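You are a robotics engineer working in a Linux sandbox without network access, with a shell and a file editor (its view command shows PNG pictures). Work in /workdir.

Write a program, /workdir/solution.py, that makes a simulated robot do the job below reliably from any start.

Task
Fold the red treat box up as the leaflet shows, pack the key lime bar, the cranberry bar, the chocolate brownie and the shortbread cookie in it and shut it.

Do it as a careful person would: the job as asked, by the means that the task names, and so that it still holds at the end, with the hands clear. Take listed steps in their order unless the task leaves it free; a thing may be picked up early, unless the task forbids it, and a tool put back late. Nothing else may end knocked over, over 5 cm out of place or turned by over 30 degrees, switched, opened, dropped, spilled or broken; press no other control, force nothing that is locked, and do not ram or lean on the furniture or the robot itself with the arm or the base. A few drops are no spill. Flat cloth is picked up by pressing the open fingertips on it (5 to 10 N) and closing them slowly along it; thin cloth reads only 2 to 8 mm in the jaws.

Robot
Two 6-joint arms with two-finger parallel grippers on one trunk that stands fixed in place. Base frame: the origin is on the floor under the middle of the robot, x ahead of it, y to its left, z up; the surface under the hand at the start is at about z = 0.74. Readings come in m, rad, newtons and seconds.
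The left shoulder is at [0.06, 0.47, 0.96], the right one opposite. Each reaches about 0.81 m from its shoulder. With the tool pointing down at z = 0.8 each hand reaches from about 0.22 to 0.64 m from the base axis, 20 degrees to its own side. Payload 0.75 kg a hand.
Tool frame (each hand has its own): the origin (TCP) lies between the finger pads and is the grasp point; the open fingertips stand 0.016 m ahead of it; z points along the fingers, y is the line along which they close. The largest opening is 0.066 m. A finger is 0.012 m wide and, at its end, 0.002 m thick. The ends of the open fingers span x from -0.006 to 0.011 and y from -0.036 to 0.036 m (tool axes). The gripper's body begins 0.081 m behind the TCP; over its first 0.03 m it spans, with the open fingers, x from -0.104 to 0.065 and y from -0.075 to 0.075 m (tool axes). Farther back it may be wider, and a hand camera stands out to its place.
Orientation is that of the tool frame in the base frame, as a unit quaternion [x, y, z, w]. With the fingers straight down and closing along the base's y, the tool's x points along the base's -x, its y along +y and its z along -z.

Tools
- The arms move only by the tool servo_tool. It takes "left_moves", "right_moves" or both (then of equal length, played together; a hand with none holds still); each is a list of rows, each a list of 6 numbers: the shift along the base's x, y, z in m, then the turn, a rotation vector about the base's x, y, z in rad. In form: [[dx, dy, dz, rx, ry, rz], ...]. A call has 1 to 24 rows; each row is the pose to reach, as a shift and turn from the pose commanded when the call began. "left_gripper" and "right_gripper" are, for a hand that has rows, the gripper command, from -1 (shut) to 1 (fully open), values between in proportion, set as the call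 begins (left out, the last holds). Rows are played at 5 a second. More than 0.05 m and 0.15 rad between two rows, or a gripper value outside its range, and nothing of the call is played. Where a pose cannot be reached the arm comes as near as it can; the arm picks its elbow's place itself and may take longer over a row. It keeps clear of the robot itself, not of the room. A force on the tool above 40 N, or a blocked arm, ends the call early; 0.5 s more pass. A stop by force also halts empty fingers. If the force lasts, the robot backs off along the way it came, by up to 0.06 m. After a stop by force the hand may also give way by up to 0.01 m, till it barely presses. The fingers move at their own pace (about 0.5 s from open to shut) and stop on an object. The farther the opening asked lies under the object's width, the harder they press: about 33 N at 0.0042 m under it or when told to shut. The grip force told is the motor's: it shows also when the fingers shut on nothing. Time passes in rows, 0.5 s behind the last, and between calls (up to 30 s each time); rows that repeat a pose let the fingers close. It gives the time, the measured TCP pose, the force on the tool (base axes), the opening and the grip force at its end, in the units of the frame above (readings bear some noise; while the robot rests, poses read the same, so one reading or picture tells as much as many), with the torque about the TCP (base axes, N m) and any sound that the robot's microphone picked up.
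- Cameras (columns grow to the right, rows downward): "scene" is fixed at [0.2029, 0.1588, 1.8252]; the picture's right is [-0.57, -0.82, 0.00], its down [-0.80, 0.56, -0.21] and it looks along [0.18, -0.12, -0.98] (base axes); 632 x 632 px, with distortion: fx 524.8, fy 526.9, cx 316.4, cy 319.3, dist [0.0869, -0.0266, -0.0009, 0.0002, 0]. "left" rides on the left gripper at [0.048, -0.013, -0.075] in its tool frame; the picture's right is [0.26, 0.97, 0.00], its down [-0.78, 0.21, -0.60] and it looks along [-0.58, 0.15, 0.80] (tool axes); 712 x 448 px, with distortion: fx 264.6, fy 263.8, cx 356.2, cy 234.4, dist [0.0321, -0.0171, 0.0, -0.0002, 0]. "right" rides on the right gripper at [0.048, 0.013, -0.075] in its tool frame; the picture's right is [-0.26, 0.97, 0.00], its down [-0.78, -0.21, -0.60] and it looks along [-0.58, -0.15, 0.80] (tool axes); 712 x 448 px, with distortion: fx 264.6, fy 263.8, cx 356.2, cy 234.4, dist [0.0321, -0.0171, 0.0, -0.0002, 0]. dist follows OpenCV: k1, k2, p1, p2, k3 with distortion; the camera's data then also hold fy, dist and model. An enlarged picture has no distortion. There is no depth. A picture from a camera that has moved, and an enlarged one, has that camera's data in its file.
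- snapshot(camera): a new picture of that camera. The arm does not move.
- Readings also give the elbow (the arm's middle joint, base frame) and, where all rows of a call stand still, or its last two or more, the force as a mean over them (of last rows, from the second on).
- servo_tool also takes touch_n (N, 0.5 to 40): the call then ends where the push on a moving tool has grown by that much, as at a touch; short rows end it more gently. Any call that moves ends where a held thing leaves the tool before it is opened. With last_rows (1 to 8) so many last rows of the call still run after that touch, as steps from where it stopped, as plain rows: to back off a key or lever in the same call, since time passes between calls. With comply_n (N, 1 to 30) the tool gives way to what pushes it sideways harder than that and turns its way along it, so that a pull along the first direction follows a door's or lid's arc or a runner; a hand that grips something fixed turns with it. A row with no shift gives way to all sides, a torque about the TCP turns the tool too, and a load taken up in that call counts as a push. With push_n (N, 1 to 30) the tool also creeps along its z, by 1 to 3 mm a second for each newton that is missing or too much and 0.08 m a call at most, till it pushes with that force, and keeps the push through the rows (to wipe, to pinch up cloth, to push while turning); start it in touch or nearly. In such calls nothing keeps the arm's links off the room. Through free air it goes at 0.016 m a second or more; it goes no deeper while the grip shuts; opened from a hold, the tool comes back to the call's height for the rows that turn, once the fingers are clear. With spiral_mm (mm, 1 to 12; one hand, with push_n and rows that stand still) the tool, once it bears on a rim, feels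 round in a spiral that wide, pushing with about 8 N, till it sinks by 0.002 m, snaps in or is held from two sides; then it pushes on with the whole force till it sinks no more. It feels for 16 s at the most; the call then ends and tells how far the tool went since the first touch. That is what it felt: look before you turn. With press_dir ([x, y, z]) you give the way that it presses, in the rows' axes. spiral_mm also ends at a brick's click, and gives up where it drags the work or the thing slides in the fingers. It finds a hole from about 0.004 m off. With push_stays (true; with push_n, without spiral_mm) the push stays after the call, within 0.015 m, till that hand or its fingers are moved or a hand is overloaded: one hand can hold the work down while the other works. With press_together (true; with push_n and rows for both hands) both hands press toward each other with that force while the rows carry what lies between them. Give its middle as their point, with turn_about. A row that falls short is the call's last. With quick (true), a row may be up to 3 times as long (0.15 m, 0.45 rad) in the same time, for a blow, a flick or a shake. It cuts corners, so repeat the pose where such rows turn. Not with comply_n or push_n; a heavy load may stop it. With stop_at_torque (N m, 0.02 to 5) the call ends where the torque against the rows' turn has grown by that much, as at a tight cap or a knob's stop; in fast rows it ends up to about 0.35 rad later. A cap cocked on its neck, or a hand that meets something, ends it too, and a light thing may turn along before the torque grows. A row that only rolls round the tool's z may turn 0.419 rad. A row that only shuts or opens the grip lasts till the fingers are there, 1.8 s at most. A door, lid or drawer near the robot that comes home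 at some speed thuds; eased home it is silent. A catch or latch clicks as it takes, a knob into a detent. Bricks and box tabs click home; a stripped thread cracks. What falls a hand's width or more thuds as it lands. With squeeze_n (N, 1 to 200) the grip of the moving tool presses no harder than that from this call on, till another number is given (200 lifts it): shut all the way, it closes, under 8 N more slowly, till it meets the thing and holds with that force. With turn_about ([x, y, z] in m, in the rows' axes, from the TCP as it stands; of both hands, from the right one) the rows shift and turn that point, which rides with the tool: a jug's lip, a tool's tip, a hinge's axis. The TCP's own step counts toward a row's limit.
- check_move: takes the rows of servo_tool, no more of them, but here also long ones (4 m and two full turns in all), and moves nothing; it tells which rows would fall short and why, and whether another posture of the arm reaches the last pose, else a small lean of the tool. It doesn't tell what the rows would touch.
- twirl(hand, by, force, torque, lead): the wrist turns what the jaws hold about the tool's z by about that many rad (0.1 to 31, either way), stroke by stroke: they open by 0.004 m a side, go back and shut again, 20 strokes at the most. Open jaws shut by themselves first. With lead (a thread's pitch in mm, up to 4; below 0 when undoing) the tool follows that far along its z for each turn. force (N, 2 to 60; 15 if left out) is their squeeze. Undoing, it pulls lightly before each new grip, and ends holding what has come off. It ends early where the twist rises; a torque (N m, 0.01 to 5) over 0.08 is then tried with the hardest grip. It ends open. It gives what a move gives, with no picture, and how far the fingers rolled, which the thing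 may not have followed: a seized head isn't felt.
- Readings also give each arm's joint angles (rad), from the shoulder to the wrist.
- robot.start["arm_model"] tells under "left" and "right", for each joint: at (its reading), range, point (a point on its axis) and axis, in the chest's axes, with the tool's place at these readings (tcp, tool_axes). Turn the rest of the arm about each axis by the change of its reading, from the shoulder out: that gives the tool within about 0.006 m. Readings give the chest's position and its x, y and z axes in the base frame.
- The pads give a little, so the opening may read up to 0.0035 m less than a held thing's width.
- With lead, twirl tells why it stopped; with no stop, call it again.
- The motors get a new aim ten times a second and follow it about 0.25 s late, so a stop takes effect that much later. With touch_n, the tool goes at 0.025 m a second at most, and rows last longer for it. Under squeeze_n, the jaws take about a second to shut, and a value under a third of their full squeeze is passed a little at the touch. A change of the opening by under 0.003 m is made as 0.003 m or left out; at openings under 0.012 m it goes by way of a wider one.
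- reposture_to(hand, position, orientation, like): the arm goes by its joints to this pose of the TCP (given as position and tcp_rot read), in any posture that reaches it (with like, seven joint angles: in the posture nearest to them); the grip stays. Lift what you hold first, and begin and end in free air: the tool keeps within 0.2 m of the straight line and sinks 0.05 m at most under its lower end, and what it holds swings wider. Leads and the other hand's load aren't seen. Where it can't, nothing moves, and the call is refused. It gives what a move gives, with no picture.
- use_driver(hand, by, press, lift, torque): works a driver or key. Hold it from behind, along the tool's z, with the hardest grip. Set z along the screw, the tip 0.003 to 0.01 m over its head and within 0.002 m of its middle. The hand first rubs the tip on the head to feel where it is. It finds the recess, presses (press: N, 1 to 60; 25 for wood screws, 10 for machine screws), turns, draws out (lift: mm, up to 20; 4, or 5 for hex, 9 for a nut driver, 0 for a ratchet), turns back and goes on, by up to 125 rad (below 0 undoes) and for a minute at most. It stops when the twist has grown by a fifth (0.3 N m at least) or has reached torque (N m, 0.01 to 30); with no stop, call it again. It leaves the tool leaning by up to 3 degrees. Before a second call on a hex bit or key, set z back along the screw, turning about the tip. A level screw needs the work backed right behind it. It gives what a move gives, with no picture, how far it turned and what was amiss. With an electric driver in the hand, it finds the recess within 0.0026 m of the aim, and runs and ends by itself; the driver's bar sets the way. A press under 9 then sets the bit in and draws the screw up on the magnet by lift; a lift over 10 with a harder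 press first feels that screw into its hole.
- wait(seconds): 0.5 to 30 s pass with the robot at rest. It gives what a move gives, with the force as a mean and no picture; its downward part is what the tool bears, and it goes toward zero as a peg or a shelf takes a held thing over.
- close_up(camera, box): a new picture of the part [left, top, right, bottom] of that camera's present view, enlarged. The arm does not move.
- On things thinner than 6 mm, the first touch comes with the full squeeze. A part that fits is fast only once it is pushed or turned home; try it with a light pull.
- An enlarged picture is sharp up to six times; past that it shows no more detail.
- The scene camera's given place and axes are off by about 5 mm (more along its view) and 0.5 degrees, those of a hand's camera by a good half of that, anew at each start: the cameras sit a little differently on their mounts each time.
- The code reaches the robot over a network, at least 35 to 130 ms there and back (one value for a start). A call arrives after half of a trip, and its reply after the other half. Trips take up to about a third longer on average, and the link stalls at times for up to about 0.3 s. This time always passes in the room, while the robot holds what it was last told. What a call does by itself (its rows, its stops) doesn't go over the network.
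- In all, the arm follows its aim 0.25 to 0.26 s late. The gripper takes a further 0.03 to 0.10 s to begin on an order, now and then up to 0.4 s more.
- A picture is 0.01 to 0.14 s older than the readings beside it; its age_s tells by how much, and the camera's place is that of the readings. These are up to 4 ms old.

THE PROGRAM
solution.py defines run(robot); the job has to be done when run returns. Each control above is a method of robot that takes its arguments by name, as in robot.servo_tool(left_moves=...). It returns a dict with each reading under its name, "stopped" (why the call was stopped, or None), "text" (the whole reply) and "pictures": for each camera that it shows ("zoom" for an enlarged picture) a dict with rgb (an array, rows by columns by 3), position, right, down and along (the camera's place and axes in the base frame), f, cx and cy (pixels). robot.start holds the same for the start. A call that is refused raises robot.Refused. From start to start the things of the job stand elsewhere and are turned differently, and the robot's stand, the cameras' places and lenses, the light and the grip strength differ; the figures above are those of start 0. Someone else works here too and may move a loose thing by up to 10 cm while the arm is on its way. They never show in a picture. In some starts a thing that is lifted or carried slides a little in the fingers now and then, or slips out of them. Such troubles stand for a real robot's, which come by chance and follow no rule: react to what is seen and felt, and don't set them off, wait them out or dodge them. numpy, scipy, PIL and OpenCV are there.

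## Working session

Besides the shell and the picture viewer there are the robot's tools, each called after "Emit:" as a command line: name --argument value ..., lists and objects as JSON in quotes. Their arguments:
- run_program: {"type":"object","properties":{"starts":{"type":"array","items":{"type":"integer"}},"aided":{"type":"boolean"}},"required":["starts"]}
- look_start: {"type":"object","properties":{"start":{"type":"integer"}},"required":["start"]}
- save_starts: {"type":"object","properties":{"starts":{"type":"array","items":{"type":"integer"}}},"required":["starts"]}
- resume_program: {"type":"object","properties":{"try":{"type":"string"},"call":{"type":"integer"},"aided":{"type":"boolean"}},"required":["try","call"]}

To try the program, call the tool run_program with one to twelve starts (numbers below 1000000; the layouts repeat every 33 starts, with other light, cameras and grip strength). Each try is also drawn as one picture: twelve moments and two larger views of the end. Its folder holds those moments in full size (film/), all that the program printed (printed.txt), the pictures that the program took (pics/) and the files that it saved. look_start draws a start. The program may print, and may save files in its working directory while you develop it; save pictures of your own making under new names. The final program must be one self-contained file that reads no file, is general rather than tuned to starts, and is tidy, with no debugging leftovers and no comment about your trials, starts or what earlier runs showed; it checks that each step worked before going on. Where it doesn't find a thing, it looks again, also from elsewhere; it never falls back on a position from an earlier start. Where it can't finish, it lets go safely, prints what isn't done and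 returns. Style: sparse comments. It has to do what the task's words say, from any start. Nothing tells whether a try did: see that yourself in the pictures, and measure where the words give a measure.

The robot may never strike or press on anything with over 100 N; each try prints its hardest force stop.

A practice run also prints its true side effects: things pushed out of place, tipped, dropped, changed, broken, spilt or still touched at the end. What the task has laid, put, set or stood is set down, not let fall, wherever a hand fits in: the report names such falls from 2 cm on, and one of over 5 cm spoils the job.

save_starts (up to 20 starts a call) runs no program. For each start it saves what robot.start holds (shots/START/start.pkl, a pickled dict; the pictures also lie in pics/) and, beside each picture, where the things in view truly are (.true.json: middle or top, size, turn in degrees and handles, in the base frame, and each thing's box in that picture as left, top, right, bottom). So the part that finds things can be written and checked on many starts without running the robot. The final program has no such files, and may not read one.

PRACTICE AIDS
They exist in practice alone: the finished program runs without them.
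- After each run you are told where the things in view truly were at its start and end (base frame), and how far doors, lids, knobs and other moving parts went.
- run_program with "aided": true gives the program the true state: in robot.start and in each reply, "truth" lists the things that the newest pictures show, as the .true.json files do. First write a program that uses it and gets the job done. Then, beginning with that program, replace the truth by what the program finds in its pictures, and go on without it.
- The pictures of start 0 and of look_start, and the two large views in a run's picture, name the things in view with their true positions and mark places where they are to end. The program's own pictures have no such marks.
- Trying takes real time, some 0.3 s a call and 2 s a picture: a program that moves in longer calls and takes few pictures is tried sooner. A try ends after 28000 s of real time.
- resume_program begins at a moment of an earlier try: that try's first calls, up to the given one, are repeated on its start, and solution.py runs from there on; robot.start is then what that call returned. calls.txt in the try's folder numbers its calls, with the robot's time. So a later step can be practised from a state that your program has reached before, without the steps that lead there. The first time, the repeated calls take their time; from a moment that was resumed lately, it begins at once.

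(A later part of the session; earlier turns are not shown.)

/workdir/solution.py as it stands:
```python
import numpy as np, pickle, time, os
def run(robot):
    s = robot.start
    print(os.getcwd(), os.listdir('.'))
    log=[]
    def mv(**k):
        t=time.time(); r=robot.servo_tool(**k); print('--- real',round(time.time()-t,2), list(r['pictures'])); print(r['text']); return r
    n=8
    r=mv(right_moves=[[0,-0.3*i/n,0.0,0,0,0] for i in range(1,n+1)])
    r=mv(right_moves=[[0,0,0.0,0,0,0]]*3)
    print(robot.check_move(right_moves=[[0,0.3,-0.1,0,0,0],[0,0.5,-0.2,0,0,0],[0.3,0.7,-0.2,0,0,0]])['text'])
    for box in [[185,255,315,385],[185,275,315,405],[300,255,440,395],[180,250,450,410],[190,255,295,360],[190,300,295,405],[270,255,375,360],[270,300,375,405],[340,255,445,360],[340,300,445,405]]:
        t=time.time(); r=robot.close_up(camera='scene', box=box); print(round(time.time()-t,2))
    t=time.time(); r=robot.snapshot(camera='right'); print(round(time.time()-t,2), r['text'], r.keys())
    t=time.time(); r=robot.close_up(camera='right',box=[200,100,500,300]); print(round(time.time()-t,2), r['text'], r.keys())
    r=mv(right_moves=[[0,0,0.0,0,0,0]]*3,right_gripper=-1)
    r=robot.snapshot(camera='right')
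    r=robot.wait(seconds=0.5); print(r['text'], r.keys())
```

```bash
cd /workdir; head -c 2600 runs/003_start0/printed.txt; grep -n "fall short" -B3 runs/003_start0/printed.txt | cut -c1-400; cat runs/003_start0/calls.txt | cut -c1-200; ls runs/003_start0/pics | head -60 | tr '\n' ' '
```

```text
/workdir/runs/003_start0 ['.link', 'solution.py', 'printed.txt', 'pics']
--- real 2.47 []
clock: 2.2
left_position: [0.4564, 0.3889, 1.0304]
left_tcp_rot: [0.0, 1.0, 0.003, -0.011]
left_force: [-0.9, -1.1, -1.4]
left_wrist_torque: [-0.02, -0.09, -0.05]
left_gripper_width: 0.0659
left_grip_force: 0.0
left_joint angles: [0.202, 0.171, 0.0, 1.452, 0.0, 1.541, 0.201]
left_elbow: [0.1671, 0.4481, 1.246]
right_position: [0.349, -0.3358, 1.0049]
right_tcp_rot: [-0.002, 1.0, -0.004, -0.011]
right_force: [6.7, 3.8, 1.4]
right_wrist_torque: [0.0, 0.09, -0.09]
right_gripper_width: 0.0659
right_grip_force: 0.1
right_joint angles: [0.435, -0.101, 0.0, 1.873, 0.002, 1.393, 0.429]
right_elbow: [0.0859, -0.4579, 1.264]
right joints allow a turn about the tool's z of: [2.618, -3.491]
chest position: [0.0, 0.0001, 0.96]
chest axes: [[1.0, 0.0, 0.0], [0.0, 1.0, 0.0], [0.0, 0.0, 1.0]]
--- real 1.35 []
clock: 3.4
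left_position: [0.4564, 0.3889, 1.0304]
left_tcp_rot: [0.0, 1.0, 0.003, -0.011]
left_force: [-0.7, 0.7, -0.8]
left_mean force: [-0.85, 0.5, -0.36]
left_wrist_torque: [-0.07, -0.09, 0.04]
left_gripper_width: 0.0659
left_grip_force: 0.0
left_joint angles: [0.202, 0.171, 0.0, 1.452, 0.0, 1.541, 0.201]
left_elbow: [0.1671, 0.4481, 1.246]
right_position: [0.3482, -0.336, 1.0045]
right_tcp_rot: [-0.003, 1.0, -0.004, -0.011]
right_force: [6.2, 4.6, 2.1]
right_mean force: [7.19, 4.26, 1.72]
right_wrist_torque: [-0.04, 0.08, -0.1]
right_gripper_width: 0.0659
right_grip_force: 0.1
right_joint angles: [0.433, -0.103, 0.0, 1.874, 0.002, 1.391, 0.428]
right_elbow: [0.086, -0.4579, 1.2649]
right joints allow a turn about the tool's z of: [2.618, -3.491]
chest position: [0.0, 0.0001, 0.96]
chest axes: [[1.0, 0.0, 0.0], [0.0, 1.0, 0.0], [0.0, 0.0, 1.0]]
right hand would fall short: row 2, 3 (row 2: the arm is stretched; short by 0.122 m and 0.0 rad; no clear posture reaches the last pose from here)
1.4
1.25
1.16
1.23
1.04
1.13
1.06
1.18
1.03
1.15
1.33 taken dict_keys(['stopped', 'text', 'taken', 'truth', 'pictures'])
1.04 2.25 times; it has an f, cx and cy of its own dict_keys(['stopped', 'text', '2.25 times; it has an f, cx and cy of its own', 'truth', 'pictures'])
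--- real 1.52 []
clock: 6.6
left_position: [0.4563, 0.3888, 1.0304]
left_tcp_rot: [0.0, 1.0, 0.003, -0.011]
left_force: [-0.5, 0.0, -0.4]
left_mean force: [-0.79, 0.42, -0.44]
left_wrist_torque: [-0.07, -0.06, -0.03]
left_gripper_width: 0.0659
left_grip_force: 0.0
left_joint angles: [0.202, 0.171, 0.0, 1.452, 0.0, 1.541, 0.202]
left_elbow: [0.1671, 0.4481, 1.246]
right_position: [0.3485, -0.3377, 1.0048]
right_tcp_rot: 43-right joints allow a turn about the tool's z of: [2.618, -3.491]
44-chest position: [0.0, 0.0001, 0.96]
45-chest axes: [[1.0, 0.0, 0.0], [0.0, 1.0, 0.0], [0.0, 0.0, 1.0]]
46:right hand would fall short: row 2, 3 (row 2: the arm is stretched; short by 0.122 m and 0.0 rad; no clear posture reaches the last pose from here)
1 2.2 s servo_tool
2 3.4 s servo_tool
3 3.5 s check_move
4 3.6 s close_up
5 3.8 s close_up
6 3.9 s close_up
7 4.0 s close_up
8 4.1 s close_up
9 4.2 s close_up
10 4.4 s close_up
11 4.5 s close_up
12 4.6 s close_up
13 4.7 s close_up
14 4.9 s snapshot
15 5.0 s close_up
16 6.6 s servo_tool
17 6.7 s snapshot
18 7.8 s wait
000_left.json 000_left.png 000_right.json 000_right.png 000_scene.json 000_scene.png 004_zoom.json 004_zoom.png 005_zoom.json 005_zoom.png 006_zoom.json 006_zoom.png 007_zoom.json 007_zoom.png 008_zoom.json 008_zoom.png 009_zoom.json 009_zoom.png 010_zoom.json 010_zoom.png 011_zoom.json 011_zoom.png 012_zoom.json 012_zoom.png 013_zoom.json 013_zoom.png 014_right.json 014_right.png 015_zoom.json 015_zoom.png 018_right.json 018_right.png 
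```

View /workdir/runs/003_start0/pics/004_zoom.png

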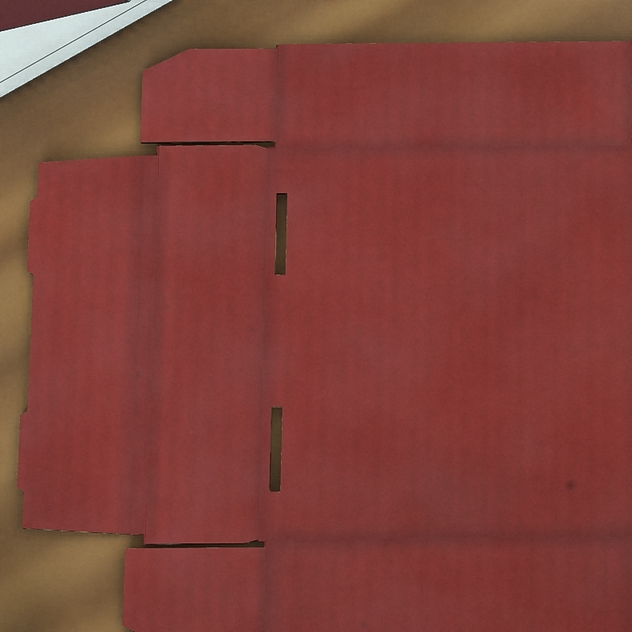

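```bash
cd /workdir; cat > tools/ortho0.py <<'EOF'
import json,numpy as np,cv2
from PIL import Image
def load(p):
    d=json.load(open(p+'.json')); d['rgb']=np.array(Image.open(p+'.png').convert('RGB')); return d
a=np.radians(145.6); c=np.array([0.443,0.096,0.743]); R=np.array([[np.cos(a),-np.sin(a),0],[np.sin(a),np.cos(a),0],[0,0,1]])
res=0.00025
xs=np.arange(-0.15,0.15,res); ys=np.arange(-0.20,0.34,res)
Y,X=np.meshgrid(ys,xs)
P=np.stack([X,Y,0*X],-1)@R.T+c
out=np.zeros(X.shape+(3,)); W=np.zeros(X.shape)
for i in (7,4,5,6,8,9,10,11,12,13):
    d=load(f'runs/003_start0/pics/{i:03d}_zoom')
    M=np.array([d['right'],d['down'],d['along']]); q=(P-d['position'])@M.T
    u=(d['f']*q[...,0]/q[...,2]+d['cx']).astype('f4'); v=(d['f']*q[...,1]/q[...,2]+d['cy']).astype('f4')
    im=cv2.remap(d['rgb'],u,v,cv2.INTER_CUBIC); w=((u>2)&(v>2)&(u<629)&(v<629))*(d['f']/1000)**4
    out+=im*w[...,None]; W+=w
out=(out/np.maximum(W,1e-9)[...,None]).astype('u1')
Image.fromarray(out).save('view/ortho.png')
f=out.astype(float); red=(f[...,0]-1.0*f[...,1]-0*f[...,2])/(f.sum(-1)+1)-(f[...,1]-f[...,2])/(f.sum(-1)+1)
m=(cv2.GaussianBlur(red,(0,0),1)>0.14).astype('u1')
cs,h=cv2.findContours(m,cv2.RETR_CCOMP,cv2.CHAIN_APPROX_NONE)
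np.set_printoptions(precision=1,suppress=True,linewidth=200)
for k in sorted(cs,key=cv2.contourArea,reverse=True)[:4]:
    p=cv2.approxPolyDP(k,2.0,True)[:,0]
    print(len(k),[(round(xs[j]*1000,1),round(ys[i]*1000,1)) for i,j in p.tolist()].__repr__().replace('np.float64',''))
g=cv2.resize(out,None,fx=0.7,fy=0.7,interpolation=cv2.INTER_AREA); Image.fromarray(np.clip(g*1.4,0,255).astype('u1')).save('view/a.png')
EOF
python tools/ortho0.py | tr -d '()' | sed 's/, /,/g' | awk '{print}' | cut -c1-2500
```

```text
7472 [-57.2,325.5,-68.7,287.0,-73.5,286.5,-74.7,285.0,-74.7,279.3,-113.5,263.0,-113.0,182.8,-105.2,167.5,-97.2,155.3,-88.2,145.8,-81.0,141.3,-74.5,139.8,-73.7,135.3,-74.5,134.3,-77.5,133.5,-78.0,113.3,-77.2,86.0,-79.0,82.8,-80.2,83.3,-80.2,91.0,-81.0,94.0,-81.0,101.3,-80.2,102.8,-81.0,110.3,-80.5,114.3,-81.2,115.5,-80.2,118.3,-81.0,136.5,-113.2,136.8,-123.5,116.0,-123.0,83.5,-125.0,82.3,-124.7,-46.0,-124.2,-74.2,-122.5,-75.2,-122.2,-80.7,-122.5,-113.7,-112.2,-133.2,-80.5,-133.2,-79.7,-132.7,-79.0,-121.7,-77.5,-126.0,-74.0,-126.5,-71.2,-172.0,-70.2,-177.5,-57.0,-177.2,-55.0,-177.8,-53.0,-180.2,-28.2,-180.5,-22.7,-180.2,-19.5,-177.2,39.0,-177.2,41.5,-180.0,71.8,-180.2,74.8,-177.2,89.0,-177.2,90.0,-176.5,92.8,-127.5,93.3,-126.0,96.5,-125.7,97.5,-124.2,97.5,-105.5,96.8,-98.7,97.3,-83.2,96.0,-78.5,96.8,-74.7,98.5,-75.0,98.0,-115.7,99.3,-133.0,131.0,-133.0,141.0,-113.2,141.0,-75.0,143.0,-74.0,142.8,82.5,140.8,84.0,140.5,117.3,130.3,137.3,98.3,137.3,98.0,84.0,96.8,83.5,95.0,86.0,94.8,134.0,91.3,135.0,91.8,140.3,98.3,141.8,105.8,146.5,114.0,155.8,121.8,167.8,129.8,183.8,129.3,263.8,90.8,279.8,90.8,285.5,89.3,287.0,85.0,287.0,84.3,287.8,72.5,325.8]
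524 [-131.5,-200.0,-143.2,-148.7,-145.0,-144.0,-146.8,-143.2,-150.0,-145.0,-150.0,-185.2,-149.0,-186.2,-149.2,-188.5,-148.2,-189.8,-148.5,-191.5,-146.8,-196.0,-146.8,-198.2,-146.0,-200.0]
323 [38.0,-72.2,38.5,-68.2,69.5,-68.0,75.0,-68.7,74.8,-72.2,74.0,-73.0,39.5,-73.0]
317 [-56.0,-69.0,-54.2,-68.2,-20.7,-68.2,-20.0,-68.7,-19.7,-72.2,-20.7,-73.2,-55.2,-73.0,-56.0,-72.2]
```

View /workdir/view/a.png

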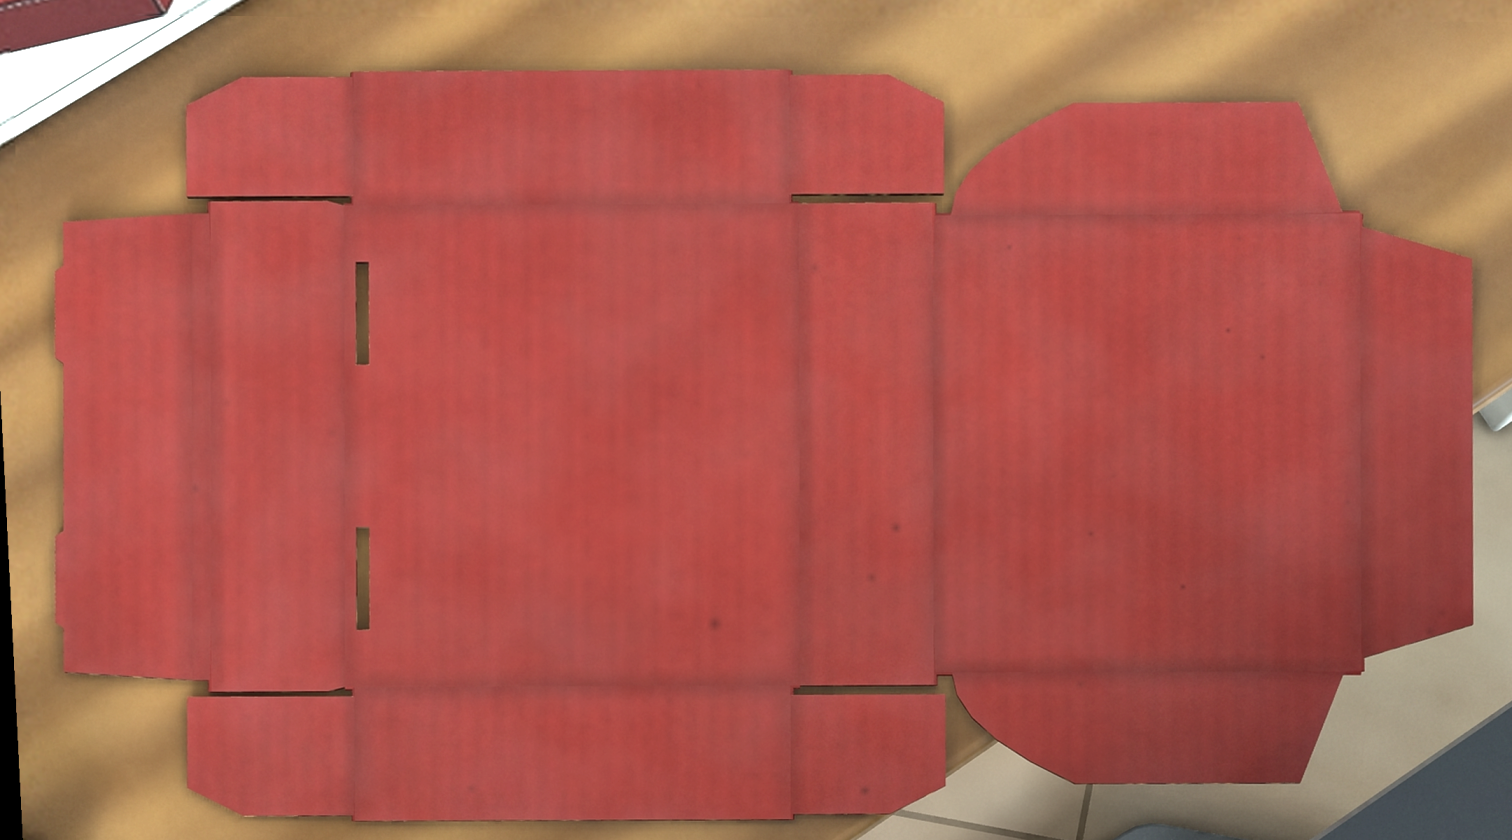

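```bash
cd /workdir; cat > tools/mont.py <<'EOF'
import sys
from PIL import Image, ImageDraw
# mont.py out cols scale files...
out,cols,sc=sys.argv[1],int(sys.argv[2]),float(sys.argv[3]); fs=sys.argv[4:]
ims=[Image.open(f).convert('RGB') for f in fs]
ims=[i.resize((int(i.width*sc),int(i.height*sc)),Image.LANCZOS) for i in ims]
w=max(i.width for i in ims); h=max(i.height for i in ims)
W=Image.new('RGB',(w*cols,h*((len(ims)+cols-1)//cols)))
for k,i in enumerate(ims):
    ImageDraw.Draw(i).text((3,3),fs[k].split('/')[-1][:-4],fill='yellow'); W.paste(i,(w*(k%cols),h*(k//cols)))
W.save(out)
EOF
python tools/mont.py view/a.png 2 1 runs/003_start0/pics/014_right.png runs/003_start0/pics/018_right.png
```

```text
(no output)
```

View /workdir/view/a.png

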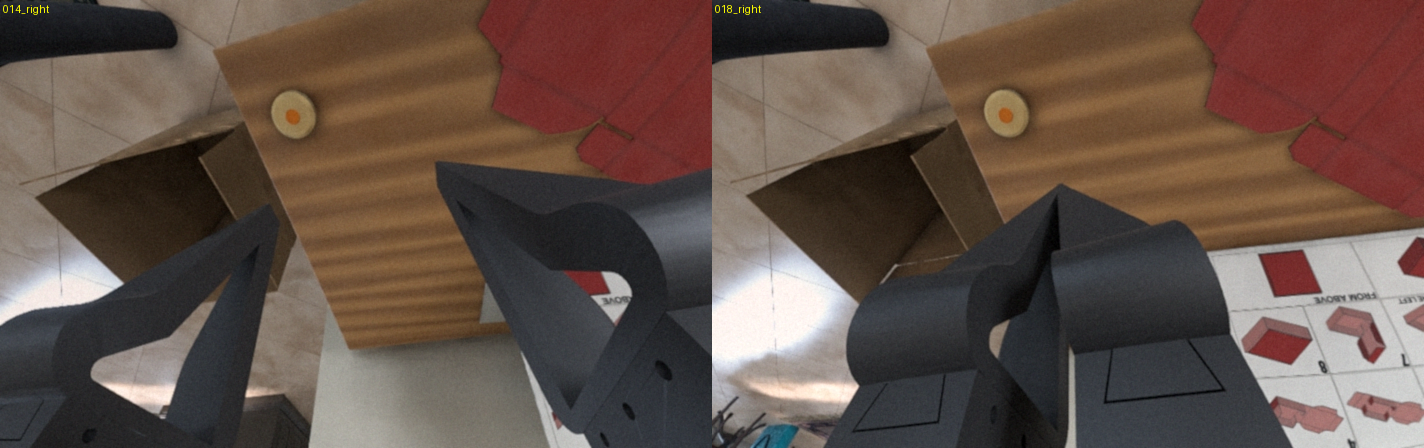

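```bash
cd /workdir; mkdir -p lib exp; cat > lib/d0.py <<'EOF'
import numpy as np, pickle, cv2, time
from scipy.spatial.transform import Rotation as Rot
np.set_printoptions(precision=4, suppress=True, linewidth=200)
def unit(v):
    v = np.asarray(v, float); return v / np.linalg.norm(v)
def rot(v): return cv2.Rodrigues(np.asarray(v, float))[0]
def rotvec(R): return Rot.from_matrix(R).as_rotvec()
def frame(z, y):
    z = unit(z); y = unit(np.asarray(y, float) - z * np.dot(y, z))
    return np.column_stack([np.cross(y, z), y, z])
LOG = []
class Dev:
    def __init__(s, robot):
        s.robot = robot; s.r = robot.start
        s.cmd = {h: s.read(h) for h in ('left', 'right')}
        LOG.append(('start', {k: v for k, v in robot.start.items() if k != 'pictures'}))
    def read(s, h):
        return np.array(s.r[h + '_position']), Rot.from_quat(s.r[h + '_tcp_rot']).as_matrix()
    def go(s, v=0.04, w=0.14, hold=0, **kw):
        tg = {h: kw.pop(h) for h in ('left', 'right') if h in kw}
        n = 1
        for h, (p, R) in tg.items():
            n = max(n, int(np.ceil(np.linalg.norm(p - s.cmd[h][0]) / v)), int(np.ceil(np.linalg.norm(rotvec(R @ s.cmd[h][1].T)) / w)))
        path = {h: [(s.cmd[h][0] + (p - s.cmd[h][0]) * min(i, n) / n, rot(rotvec(R @ s.cmd[h][1].T) * min(i, n) / n) @ s.cmd[h][1]) for i in range(1, n + 1 + hold)] for h, (p, R) in tg.items()}
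        return s.play(path, **kw)
    def play(s, path, **kw):
        n = len(next(iter(path.values())))
        for k in range(0, n, 24):
            rows = {h + '_moves': [np.r_[p - s.cmd[h][0], rotvec(R @ s.cmd[h][1].T)].tolist() for p, R in P[k:k + 24]] for h, P in path.items()}
            s.r = s.robot.servo_tool(**rows, **kw)
            for h, P in path.items(): s.cmd[h] = P[k:k + 24][-1]
            LOG.append(('move', dict(cmd=dict(s.cmd), kw=kw, r={k: v for k, v in s.r.items() if k != 'pictures'})))
            if s.r['stopped']:
                print('STOPPED', s.r['stopped']); break
        return s.r
    def snap(s, cam, box=None):
        r = s.robot.snapshot(camera=cam) if box is None else s.robot.close_up(camera=cam, box=[int(b) for b in box])
        pic = r['pictures'][cam if box is None else 'zoom']
        LOG.append(('pic', dict(cam=cam, pic=pic, truth=r.get('truth'))))
        return pic
    def save(s): pickle.dump(LOG, open('log.pkl', 'wb'))
def proj(pic, P):
    q = (np.asarray(P) - pic['position']) @ np.array([pic['right'], pic['down'], pic['along']]).T
    return np.array([pic['f'] * q[0] / q[2] + pic['cx'], pic['f'] * q[1] / q[2] + pic['cy']])
EOF
cat > exp/e1.py <<'EOF'
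def run(robot):
    d = Dev(robot); sc = robot.start['pictures']['scene']
    try:
        d.go(left=(np.array([0.35,0.40,1.0]), frame([0,0,-1],[0,1,0])))
        p = np.array([0.40, 0.05, 0.95]); view = unit(p - sc['position'])
        z = unit(np.cross(view, [1,0,0])); z *= np.sign(z[1])
        z = unit(z + 0.0*view); side = np.cross(view, z); side *= -np.sign(side[0])
        c = proj(sc, p - z*0.075)
        for a in (0, 90, 180):
            R = frame(z, side) @ rot([0,0,np.radians(-a+90)])
            d.go(right=(p, R), hold=2)
            for g in (1,-1):
                d.go(right=(p,R), hold=2, right_gripper=g)
                print(a, d.r['right_joint angles'], d.read('right')[0])
                d.snap('scene', [c[0]-85,c[1]-85,c[0]+85,c[1]+85])
        rng = np.random.default_rng(0)
        d.go(right=(np.array([0.35,-0.1,1.0]), frame([0,0,-1],[0,1,0])), right_gripper=1)
        for h,sg in (('right',-1),('left',1)):
            sh = np.array([0.06,0.47*sg,0.96])
            for i in range(30):
                while 1:
                    p = np.array([rng.uniform(0.28,0.46), rng.uniform(-0.15,0.12) if sg<0 else rng.uniform(-0.05,0.25), rng.uniform(0.80,0.90)])
                    out = unit((p-sh)*[1,1,0]); t = np.radians(rng.uniform(-15,40)); s_=np.radians(rng.uniform(-25,25))
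                    z = unit(out*np.tan(t) + np.cross([0,0,1],out)*np.tan(s_) - [0,0,1])
                    R = frame(z, np.cross([0,0,1],out)) @ rot([0,0,np.radians(rng.uniform(-100,100))])
                    look = R@np.array([-0.3,0,0.95]); cam = p+R@[0.048,0,-0.075]; hit = cam + look*(0.74-cam[2])/look[2]
                    if np.linalg.norm(p-0.2*z-sh)<0.57 and abs(hit[0]-0.435)<0.1 and -0.2<hit[1]<0.28: break
                d.go(**{h:(p,R)}, hold=1)
                d.snap(h)
            d.go(**{h:(np.array([0.35,0.38*sg,1.0]), frame([0,0,-1],[0,1,0]))})
        d.snap('scene')
    finally: d.save()
EOF
cat lib/d0.py exp/e1.py > solution.py
```

```text
(no output)
```

Emit:
run_program --starts '[13]' --aided true

```text
start 13: the program ran to its end; ended at 192 s after 140 calls; force stops 0; side effects: none; picture: runs/004_start13/film.png
truly, at the start (base frame, m): red treat box middle [0.435, 0.116, 0.741], turned 176.0 degrees; key lime bar middle [0.416, 0.394, 0.749], turned 129.0 degrees; red treat box inside top [0.435, 0.114, 0.743], turned 176.0 degrees; cranberry bar middle [0.659, 0.356, 0.749], turned 47.0 degrees; chocolate brownie middle [0.645, 0.135, 0.749], turned -11.0 degrees; shortbread cookie middle [0.401, -0.267, 0.749], turned -61.0 degrees; red treat box inner wall middle [0.446, 0.276, 0.741], turned to 0.0 degrees (shut 90.0, open 0.0); red treat box wall top middle [0.444, 0.249, 0.741], turned to -0.0 degrees (shut 90.0, open 0.0); red treat box right back ear middle [0.318, 0.018, 0.741], turned to 0.0 degrees (shut 90.0, open 0.0); red treat box right lid wing middle [0.321, -0.086, 0.741], turned to 0.0 degrees (shut 90.0, open 0.0); red treat box front wall middle [0.442, 0.222, 0.741], turned to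 -0.0 degrees (shut 90.0, open 0.0); red treat box right front ear middle [0.332, 0.231, 0.741], turned to -0.0 degrees (shut 90.0, open 0.0); red treat box lid middle [0.422, -0.09, 0.741], turned to 0.0 degrees (shut 90.0, open 0.0); red treat box back wall middle [0.428, 0.011, 0.741], turned to -0.0 degrees (shut 90.0, open 0.0); red treat box left front ear middle [0.553, 0.216, 0.741], turned to -0.0 degrees (shut 90.0, open 0.0); red treat box right side middle [0.325, 0.123, 0.741], turned to -0.0 degrees (shut 90.0, open 0.0)
truly, at the end (base frame, m): red treat box middle [0.435, 0.116, 0.741], turned 176.0 degrees; key lime bar middle [0.416, 0.394, 0.749], turned 129.0 degrees; red treat box inside top [0.435, 0.114, 0.743], turned 176.0 degrees; cranberry bar middle [0.659, 0.356, 0.749], turned 47.0 degrees; chocolate brownie middle [0.645, 0.135, 0.749], turned -11.0 degrees; shortbread cookie middle [0.401, -0.267, 0.749], turned -61.0 degrees; red treat box right front ear middle [0.332, 0.231, 0.741], turned to -0.0 degrees (shut 90.0, open 0.0); red treat box inner wall middle [0.446, 0.276, 0.741], turned to 0.0 degrees (shut 90.0, open 0.0); red treat box wall top middle [0.444, 0.249, 0.741], turned to -0.0 degrees (shut 90.0, open 0.0); red treat box front wall middle [0.442, 0.222, 0.741], turned to -0.0 degrees (shut 90.0, open 0.0); red treat box lid flap middle [0.415, -0.185, 0.741], turned to 0.0 degrees (shut 90.0, open 0.0)
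truly, parts that move: red treat box inner wall turns from 90 (shut) to 0 (open) degrees: 0 at the start, 0 to 0 on the way, 0 at the end; red treat box wall top turns from 90 (shut) to 0 (open) degrees: -0 at the start, -0 to -0 on the way, -0 at the end; red treat box right back ear turns from 90 (shut) to 0 (open) degrees: 0 at the start, 0 to 0 on the way, 0 at the end; red treat box right lid wing turns from 90 (shut) to 0 (open) degrees: 0 at the start, 0 to 0 on the way, 0 at the end; red treat box front wall turns from 90 (shut) to 0 (open) degrees: -0 at the start, -0 to -0 on the way, -0 at the end; red treat box right front ear turns from 90 (shut) to 0 (open) degrees: -0 at the start, -0 to -0 on the way, -0 at the end; red treat box lid turns from 90 (shut) to 0 (open) degrees: 0 at the start, 0 to 0 on the way, 0 at the end; red treat box back wall turns from 90 (shut) to 0 (open) degrees: -0 at the start, -0 to -0 on the way, -0 at the end
0 [0.761, 0.728, 0.0, 1.6, 2.185, 1.086, -1.234] [0.3945 0.0484 0.9483]
0 [0.761, 0.73, 0.0, 1.597, 2.192, 1.094, -1.239] [0.3956 0.0481 0.95  ]
90 [0.752, 0.738, 0.0, 1.574, 2.126, 1.086, -2.756] [0.395  0.0486 0.9448]
90 [0.752, 0.738, 0.0, 1.574, 2.129, 1.087, -2.756] [0.3949 0.0485 0.9456]
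180 [0.752, 0.738, 0.0, 1.566, 2.115, 1.077, -3.037] [0.396  0.0497 0.9456]
180 [0.75, 0.738, 0.0, 1.566, 2.117, 1.077, -3.037] [0.3963 0.0497 0.9457]
```

```bash
cd /workdir; P=runs/004_start13/pics; python tools/mont.py view/a.png 2 1 $(ls $P/*zoom.png | head -4)
```

```text
(no output)
```

View /workdir/view/a.png

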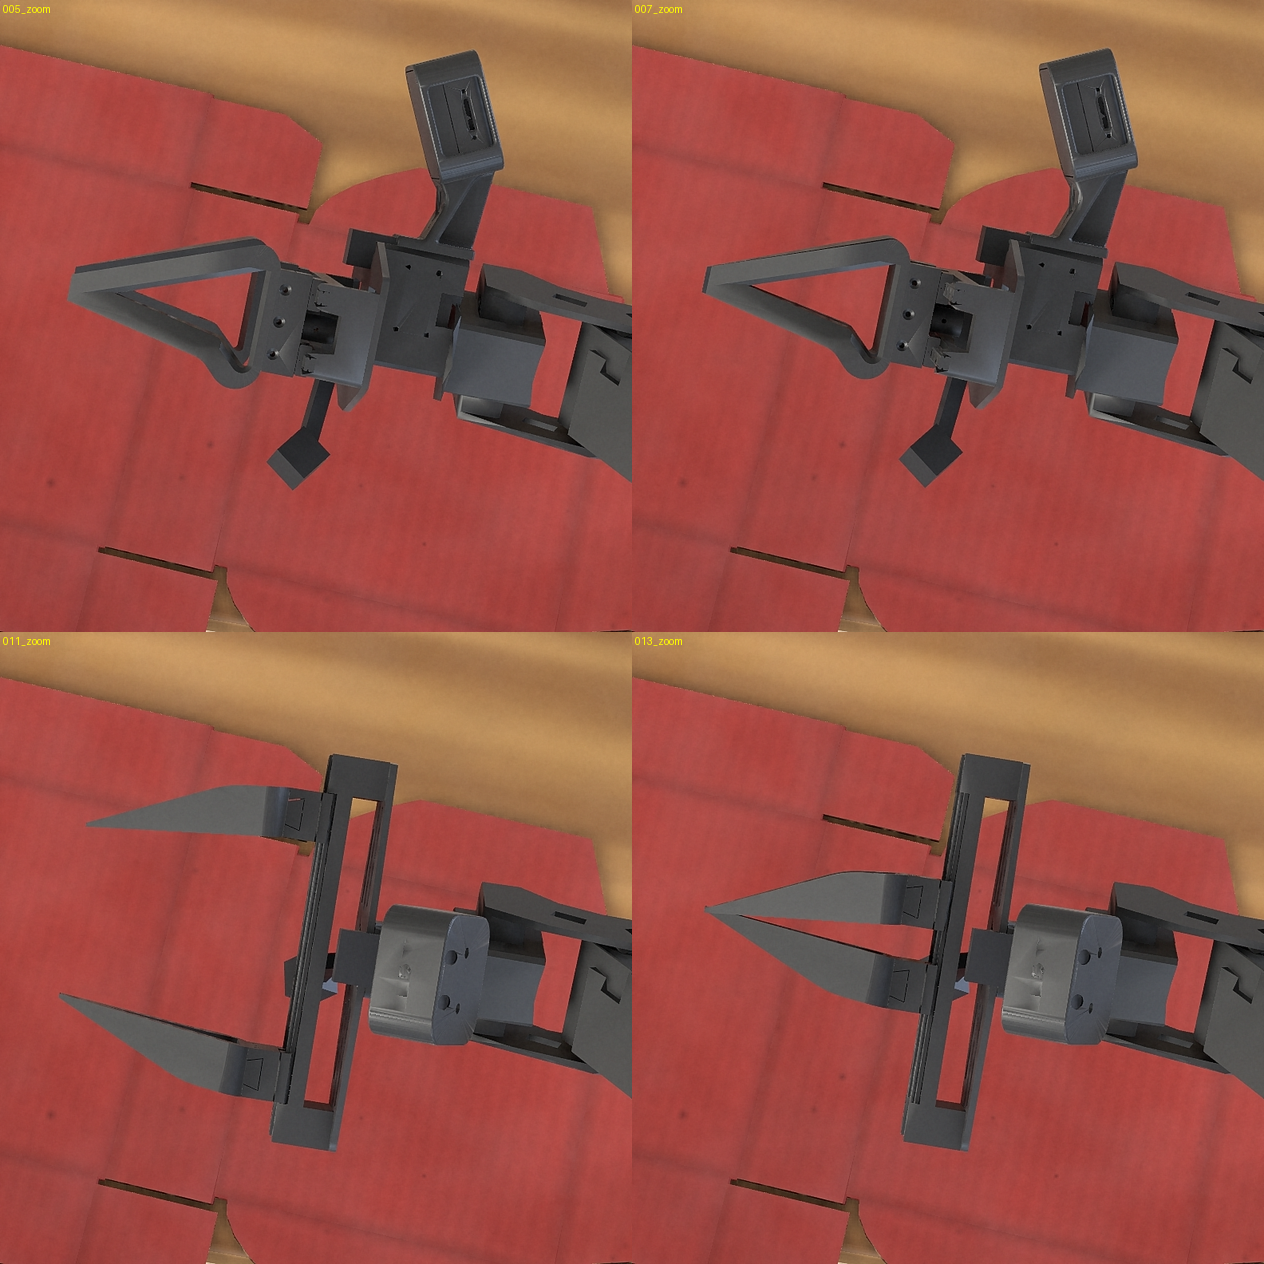

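```bash
cd /workdir; cat > tools/fit0.py <<'EOF'
import sys; sys.path.insert(0,'lib')
from d0 import *
HALF=np.array([(0,321.3),(64.8,321.3),(76.6,283),(82.6,283),(82.7,275.3),(121.3,259),(121.3,179),(113.5,163.3),(105.6,151.3),(97,142),(89.5,137.3),(83,135.7),(82.6,130.3),(86.1,129.6),(89.5,132.7),(121.7,132.7),(131.9,112.3),(131.9,78.3),(133.7,78.1),(133.7,-78.1),(131.7,-78.3),(131.7,-117.5),(121.6,-137.1),(89.5,-137.1),(87.5,-129.8),(83.5,-130),(80.3,-181.3),(65.8,-181.3),(62.4,-184.4),(32.4,-184.4),(29.3,-181.3),(0,-181.3)])/1000
def samples(step=0.003):
    P=[];N=[]
    slot=np.array([(29,-77.2),(65.5,-77.2),(65.5,-72.4),(29,-72.4),(29,-77.2)])/1000
    for poly in (HALF,slot):
      for a,b in zip(poly[:-1],poly[1:]):
        L=np.linalg.norm(b-a)
        if L<0.009: continue
        t=(b-a)/L; n=np.array([-t[1],t[0]])
        for s in np.linspace(0.003,L-0.003,max(1,int(L/step))):
            for m in (1,-1):
                P.append(np.r_[(a+t*s)*[m,1],0]); N.append(np.r_[n*[m,1],0])
    return np.array(P),np.array(N)
def project(pic,R,p,P):
    q=(P-p)@R; z=np.maximum(q[:,2],1e-3); x=q[:,0]/z; y=q[:,1]/z
    if 'dist' in pic:
        k1,k2,p1,p2,_=pic['dist']; r2=np.minimum(x*x+y*y,3.5); g=1+k1*r2+k2*r2*r2
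        x,y=x*g+2*p1*x*y+p2*(r2+2*x*x), y*g+p1*(r2+2*y*y)+2*p2*x*y
    return np.c_[pic['f']*x+pic['cx'],pic.get('fy',pic['f'])*y+pic['cy']]
def campose(pic):
    R=np.column_stack([pic['right'],pic['down'],pic['along']]); U,_,V=np.linalg.svd(R); return U@V,np.array(pic['position'])
def fit(pic,Rb,pb,show=None):
    P0,N0=samples(); P0=P0@Rb.T+pb; N=N0@Rb.T
    R,p=campose(pic); im=cv2.GaussianBlur(pic['rgb'].astype('f4'),(0,0),0.8); H,W=im.shape[:2]
    for rad in (36,28,20,12,6,4,4):
        P=P0.copy(); P[:,2]=np.where(((p-P)*N).sum(1)>0,0.740,0.743)
        uv=project(pic,R,p,P); T=np.cross(N,[0,0,1]); t=project(pic,R,p,P+T*1e-4)-uv; t/=np.linalg.norm(t,axis=1)[:,None]+1e-12
        n=np.c_[-t[:,1],t[:,0]]; n*=np.sign(((project(pic,R,p,P+N*1e-4)-uv)*n).sum(1))[:,None]
        s=np.arange(-rad-4,rad+4.1,0.5); g=(uv[:,None]+s[None,:,None]*n[:,None]).astype('f4')
        c=cv2.remap(im,g[...,0],g[...,1],cv2.INTER_LINEAR,borderValue=0)
        red=(c[...,0]-c[...,1])/(c[...,0]+c[...,1]+1); warm=(c[...,0]-c[...,2])/(c[...,0]+c[...,2]+1)
        f=c[...,0]-1.35*c[...,1]
        k=5; ok=(red[:,:-2*k]>0.28)&(red[:,2*k:]<0.28)&(warm[:,2*k:]>0.08)
        gr=np.where(ok,f[:,k-2:-k-2]-f[:,k+2:len(s)-k+2],0)*np.exp(-0.5*(s[k:-k]/rad)**2)
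        j=gr.argmax(1); i=np.arange(len(j)); good=(gr[i,j]>6)&((P-p)@R[:,2]>0.02)&(uv[:,0]>5)&(uv[:,1]>5)&(uv[:,0]<W-5)&(uv[:,1]<H-5)
        win=np.clip(j[:,None]+k+np.arange(-4,5),1,len(s)-2); G=np.maximum(f[i[:,None],win-1]-f[i[:,None],win+1],0)**2+1e-9
        off=(G*s[win]).sum(1)/G.sum(1); tgt=uv+off[:,None]*n
        Pg,tg,ng=P[good],tgt[good],n[good]
        for it in range(6):
            res=lambda x:((project(pic,rot(x[3:])@R,p+x[:3],Pg)-tg)*ng).sum(1)
            r=res(np.zeros(6)); J=np.array([(res(e*1e-5)-r)/1e-5 for e in np.eye(6)]).T
            sc=max(0.5,rad/4*(1-it/8)); w=1/(1+(r/sc)**2)**(2 if it>2 else 1)
            A=J.T@(J*w[:,None])+np.diag([1/0.01**2]*3+[1/0.1**2]*3)*sc**2
            x=-np.linalg.solve(A,J.T@(w*r)); R=rot(x[3:])@R; p=p+x[:3]
    r=res(np.zeros(6)); inl=abs(r)<1
    if show:
        o=pic['rgb'].copy()
        for u in project(pic,R,p,P): 
            if abs(u).max()<2000: cv2.circle(o,(int(u[0]+.5),int(u[1]+.5)),0,(0,255,0))
        cv2.imwrite(show,o[...,::-1])
    return R,p,inl.sum(),r[inl].std(),np.sqrt(np.diag(np.linalg.inv(A)))*0.3
if __name__=='__main__':
    L=pickle.load(open(sys.argv[1]+'/log.pkl','rb')); out=[]
    b=[t for t in L[0][1]['truth'] if t['name']=='red treat box'][0]
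    pts={t['name']:t for k,e in L if k=='pic' for t in e['truth']}
    a=np.radians(float(sys.argv[2])); Rb=rot([0,0,a]); pb=np.array(b['centre'])
    for k,e in L:
        if k=='move': mv=e
        if k=='pic' and e['cam']!='scene':
            h=e['cam']; pic=e['pic']; R0,p0=campose(pic); R,p,n,sd,cov=fit(pic,Rb,pb,f'view/f{len(out):02d}.png')
            pr=np.array(mv['r'][h+'_position']); Rr=Rot.from_quat(mv['r'][h+'_tcp_rot']).as_matrix()
            dR=R@R0.T; pt=p+dR@(pr-p0)
            out.append(dict(h=h,R0=R0,p0=p0,R=R,p=p,n=n,sd=sd,cov=cov,pr=pr,Rr=Rr,q=np.array(mv['r'][h+'_joint angles']),cmd=mv['cmd'][h],F=mv['r'][h+'_force'],T=mv['r'][h+'_wrist_torque']))
            print(len(out)-1,h[0],n,round(sd,2),'dtcp',np.round((pt-pr)*1000,1),'drot',np.round(np.degrees(rotvec(dR)),1),'tool',np.round(np.degrees(Rr.T@rotvec(dR)),1),'rd-cmd',np.round((pr-mv['cmd'][h][0])*1000,1))
    pickle.dump((out,L[0][1]['arm_model']),open(sys.argv[1]+'/fit.pkl','wb'))
EOF
python tools/fit0.py runs/004_start13 176.2; python tools/mont.py view/a.png 3 0.7 view/f0[0-5].png view/f3[0-5].png
```

```text
0 r 0 nan dtcp [ 0. -0.  0.] drot [0. 0. 0.] tool [0. 0. 0.] rd-cmd [ -4.5  94.4 152.2]
1 r 0 nan dtcp [ 0. -0.  0.] drot [0. 0. 0.] tool [0. 0. 0.] rd-cmd [  6.4 -24.4  91.8]
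2 r 205 0.09 dtcp [ 0.9  0.3 -1.9] drot [-1.4 -1.8  1.9] tool [-0.2 -0.3 -3. ] rd-cmd [-12.4  43.   87.9]
3 r 202 0.08 dtcp [ 1.2  0.2 -1.8] drot [-1.4 -1.8  1.9] tool [-0.2 -0.3 -3. ] rd-cmd [ 31.4 -50.9  62.2]
4 r 244 0.18 dtcp [ 0.6 -3.8 -2.2] drot [-0.3 -1.8  2.5] tool [ 0.1 -0.5 -3. ] rd-cmd [ 26.7 -46.8  72.4]
5 r 212 0.22 dtcp [-1.4 -4.2 -0.4] drot [-1.3 -1.7  1.9] tool [-0.  -0.  -2.9] rd-cmd [ 43.  -41.6  53.7]
6 r 190 0.23 dtcp [ 1.8 -2.3 -2.1] drot [-0.2  0.2  3.1] tool [ 0.4 -0.6 -3. ] rd-cmd [ 42.7 -39.3  60.9]
7 r 283 0.13 dtcp [-0.1 -0.4 -2.1] drot [-1.2 -0.8  2.6] tool [-0.5 -0.  -3. ] rd-cmd [ 44.5 -37.1  59. ]
8 r 168 0.24 dtcp [-1.2 -1.8 -3. ] drot [-0.6 -0.7  2.9] tool [-0.7 -0.3 -3. ] rd-cmd [ 40.5 -35.8  57.5]
9 r 199 0.11 dtcp [ 2.  -0.9 -2. ] drot [-2.1 -1.7  1.5] tool [-0.1  0.3 -3.1] rd-cmd [ 47.1 -36.9  51.8]
10 r 130 0.46 dtcp [19.8 10.3  5.3] drot [-3.   1.6  2.4] tool [-3.6  1.  -1.9] rd-cmd [53.5 40.5 25.8]
11 r 83 0.5 dtcp [ 20.  -32.7   5. ] drot [10.  11.1 11.5] tool [-17.9   4.   -4.2] rd-cmd [50.1 38.4 34.3]
12 r 117 0.39 dtcp [ 21.4   6.2 -34.5] drot [ 5.4 -6.3  9. ] tool [ -3.3 -10.   -6.3] rd-cmd [45.3 22.1  4.3]
13 r 119 0.4 dtcp [ 19.2   5.  -32. ] drot [ 4.9 -6.   8.5] tool [-3.  -9.2 -6.1] rd-cmd [ 144.8 -124.    55.4]
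14 r 343 0.27 dtcp [ 0.3 -2.4 -2.3] drot [-0.2 -1.6  2.6] tool [ 0.3 -0.3 -3. ] rd-cmd [ 141.5 -115.1   65.8]
15 r 107 0.11 dtcp [-0.5 -0.5 -1.8] drot [-0.3 -2.4  2.1] tool [-0.5 -0.7 -3. ] rd-cmd [ 146.2 -119.    49.3]
16 r 413 0.3 dtcp [ 0.2 -2.7 -3.2] drot [ 1.5 -1.2  2.9] tool [ 0.7 -0.6 -3.4] rd-cmd [ 143.3 -114.    66.6]
17 r 74 0.17 dtcp [  2.2  -1.3 -11. ] drot [-1.4  0.2  2.4] tool [-0.8 -0.4 -2.7] rd-cmd [ 144.6 -120.2   57.2]
18 r 341 0.28 dtcp [-0.2 -2.1 -1.9] drot [-0.8 -1.3  2.5] tool [-0.1 -0.3 -2.9] rd-cmd [ 141.9 -119.1   69.1]
19 r 344 0.27 dtcp [ 0.3 -3.3 -1.8] drot [ 1.3 -1.8  2.8] tool [ 0.5 -0.4 -3.5] rd-cmd [ 123.6 -118.8   51.9]
20 r 46 0.54 dtcp [-56.9 -12.4 -85.3] drot [ 14.4 -26.2  -4.3] tool [ 11.7 -27.6   3.9] rd-cmd [ 122.9 -124.5   49.2]
21 r 287 0.23 dtcp [-0.  -2.6 -2.9] drot [-0.2 -1.4  2.7] tool [ 0.1 -0.6 -3. ] rd-cmd [ 124.4 -124.3   49.4]
22 r 123 0.5 dtcp [ -1.8 -13.3  42.3] drot [-2.8 -0.4 -0.1] tool [-0.9  2.6  0.5] rd-cmd [ 119.9 -120.    42.5]
23 r 226 0.1 dtcp [ 0.2  0.5 -0.2] drot [-0.9 -1.8  2.2] tool [-0.4 -0.3 -3. ] rd-cmd [ 123.6 -123.5   48.5]
24 r 143 0.22 dtcp [ 1.6  1.7 -8.8] drot [-0.  -1.6  3.2] tool [-1.  -1.3 -3.2] rd-cmd [ 118.2 -121.4   51.8]
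25 r 288 0.26 dtcp [ 0.2 -2.  -4.3] drot [-0.1 -0.6  2.9] tool [-0.2 -0.9 -2.8] rd-cmd [ 118.8 -120.4   41. ]
26 r 46 0.44 dtcp [ 19.7   0.9 -52.7] drot [11.5  0.5  6.6] tool [ -5.8 -11.7   2.7] rd-cmd [ 123.7 -124.1   52. ]
27 r 334 0.23 dtcp [ 0.6 -1.6 -1.3] drot [-0.2 -1.7  2.6] tool [ 0.1 -0.2 -3.1] rd-cmd [ 118.2 -118.8   48.7]
28 r 334 0.27 dtcp [-1.7 -2.2 -2.9] drot [1.  0.6 3.5] tool [-0.5 -1.1 -3.5] rd-cmd [ 122.5 -117.9   54.2]
29 r 282 0.25 dtcp [ 0.1 -3.7 -3. ] drot [-0.9 -0.8  2.8] tool [-0.3 -0.5 -3. ] rd-cmd [ 124.7 -122.7   42.4]
30 l 193 0.22 dtcp [ -3.8 -12.4  -0.8] drot [-3.  -3.1 -0.6] tool [ 3.6 -2.2 -1.2] rd-cmd [-2.2  4.5 -2.7]
31 l 245 0.36 dtcp [ -4.3 -13.4   0.6] drot [-2.4 -2.5 -0.4] tool [-1.6 -3.  -0.6] rd-cmd [-3.4  1.1 -6.6]
32 l 273 0.3 dtcp [-12.4 -15.8   1.5] drot [-3.4 -0.6 -1.7] tool [ 1.1 -3.7 -0.3] rd-cmd [ 3.   2.6 -3.5]
33 l 239 0.36 dtcp [-3.  -8.3  3.6] drot [-1.3 -2.3  0.6] tool [-1.6 -2.2 -0.2] rd-cmd [-3.9  4.6  1.9]
34 l 201 0.24 dtcp [ -2.1 -10.4   2.7] drot [-1.9 -2.9  0.7] tool [ 1.7 -3.1 -0.5] rd-cmd [-1.7  6.2 -1.2]
35 l 380 0.32 dtcp [ -5.4 -14.2  -1.4] drot [-2.7 -2.4 -0.3] tool [-2.1 -2.8 -1.1] rd-cmd [-0.4  2.5 -3. ]
36 l 224 0.19 dtcp [-0.5 -6.6 -0.1] drot [-0.5 -3.5  1.2] tool [ 2.1 -3.1 -0.3] rd-cmd [-3.4 -0.2 -4.2]
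37 l 284 0.3 dtcp [ -3.  -10.    0.6] drot [-1.4 -3.2  0.5] tool [-1.5 -3.1 -0.6] rd-cmd [-2.6  5.2  0.5]
38 l 174 0.16 dtcp [-12.9 -15.7   3.4] drot [-3.2 -1.1 -1.9] tool [ 3.2  2.3 -0.1] rd-cmd [-2.1  6.7 -1.7]
39 l 171 0.2 dtcp [-0.7 -9.8 -2.5] drot [-1.3 -3.9  0.4] tool [ 2.6 -3.1 -1. ] rd-cmd [-5.9  1.9 -3.4]
40 l 291 0.33 dtcp [ -4.6 -11.8   0.4] drot [-2.1 -2.5  0.4] tool [-2.3 -2.2 -0.7] rd-cmd [-0.3  4.5 -7.8]
41 l 169 0.26 dtcp [-2.6 -9.2  2.5] drot [-1.8 -2.7  1.1] tool [ 1.  -3.3 -0.4] rd-cmd [-5.2  3.   0. ]
42 l 255 0.27 dtcp [-3.8 -8.6  0.2] drot [-1.4 -3.   0.8] tool [-2.9  1.6 -0.8] rd-cmd [-0.5  4.3 -7. ]
43 l 222 0.35 dtcp [-18.9 -16.3  -2.4] drot [-2.7  1.5 -2. ] tool [ 2.9  2.2 -0.3] rd-cmd [1.  2.1 4.5]
44 l 242 0.26 dtcp [-22.3   5.6  -5.4] drot [ 2.8  2.3 -0.2] tool [ 3.6  0.3 -0.6] rd-cmd [-0.3  5.5  0.3]
45 l 336 0.34 dtcp [-19.    5.3  -0. ] drot [3.2 1.9 0.3] tool [-0.   3.6 -1. ] rd-cmd [-4.   1.   0.1]
46 l 228 0.3 dtcp [-18.3   6.1  -2.4] drot [2.8 1.8 0. ] tool [-0.6  3.2 -0.5] rd-cmd [ 28.7 138.6   2.6]
47 l 219 0.27 dtcp [-18.5   4.8  -1.1] drot [2.9 2.3 0. ] tool [-0.5  3.6 -0.6] rd-cmd [-90.   52.6  -4.6]
48 l 265 0.39 dtcp [-19.9   5.5  -7.5] drot [ 2.3  1.9 -0.7] tool [2.3 2.1 0.2] rd-cmd [-89.1  54.   -4.5]
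49 l 303 0.38 dtcp [-15.1   8.1  -1.3] drot [3.4 0.6 0.4] tool [ 0.3  3.4 -0.7] rd-cmd [-90.3 128.5  -7.1]
50 l 200 0.42 dtcp [-34.6   0.6  23.6] drot [ 0.5  1.6 -1.6] tool [ 1.7  1.6 -0.3] rd-cmd [-90.2 121.8  -3.2]
51 l 177 0.39 dtcp [-23.9   2.2   0.3] drot [ 1.6  2.7 -1.6] tool [ 2.6  2.2 -0.4] rd-cmd [-92.4 125.6  -5.6]
52 l 102 0.28 dtcp [-19.3  13.8   1.7] drot [-1.1  0.8  1.9] tool [-0.4 -1.5 -1.7] rd-cmd [-108.4  129.9   -9.4]
53 l 278 0.36 dtcp [-20.6  -0.5   1.2] drot [-3.1  1.4 -3.1] tool [ 4.5 -0.7  0.5] rd-cmd [-106.2  125.1   -6.3]
54 l 108 0.33 dtcp [ -6.7  13.8 -11.8] drot [ 2.   0.8 -0.4] tool [1.6 1.5 0.2] rd-cmd [-106.   130.1   -8.4]
55 l 413 0.41 dtcp [-19.7   4.6  -3. ] drot [2.7 2.  0. ] tool [ 0.6  3.3 -0.4] rd-cmd [-109.3  126.1   -8.2]
56 l 102 0.3 dtcp [-33.6   8.9   6.6] drot [ 5.1 -0.9  1.1] tool [ 2.6  4.4 -1.6] rd-cmd [-104.1  127.6   -6.7]
57 l 270 0.36 dtcp [-19.6   5.1  -7.6] drot [ 1.9  2.  -1.3] tool [1.4 2.7 0.4] rd-cmd [-108.   130.6   -8.6]
58 l 191 0.43 dtcp [-22.2  -7.1   0.7] drot [-1.9  2.5 -2.6] tool [ 4.2 -0.2  0.1] rd-cmd [-109.5  126.1   -7. ]
59 l 322 0.39 dtcp [-24.1  -3.   -3.8] drot [ 0.6  3.2 -1.5] tool [ 2.3  2.6 -0.1] rd-cmd [-110.5  130.5  -15.7]
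numpy/_core/_methods.py:222: RuntimeWarning: Degrees of freedom <= 0 for slice
  ret = _var(a, axis=axis, dtype=dtype, out=out, ddof=ddof,
numpy/_core/_methods.py:180: RuntimeWarning: invalid value encountered in divide
  arrmean = um.true_divide(arrmean, div, out=arrmean,
numpy/_core/_methods.py:214: RuntimeWarning: invalid value encountered in scalar divide
  ret = ret.dtype.type(ret / rcount)
```

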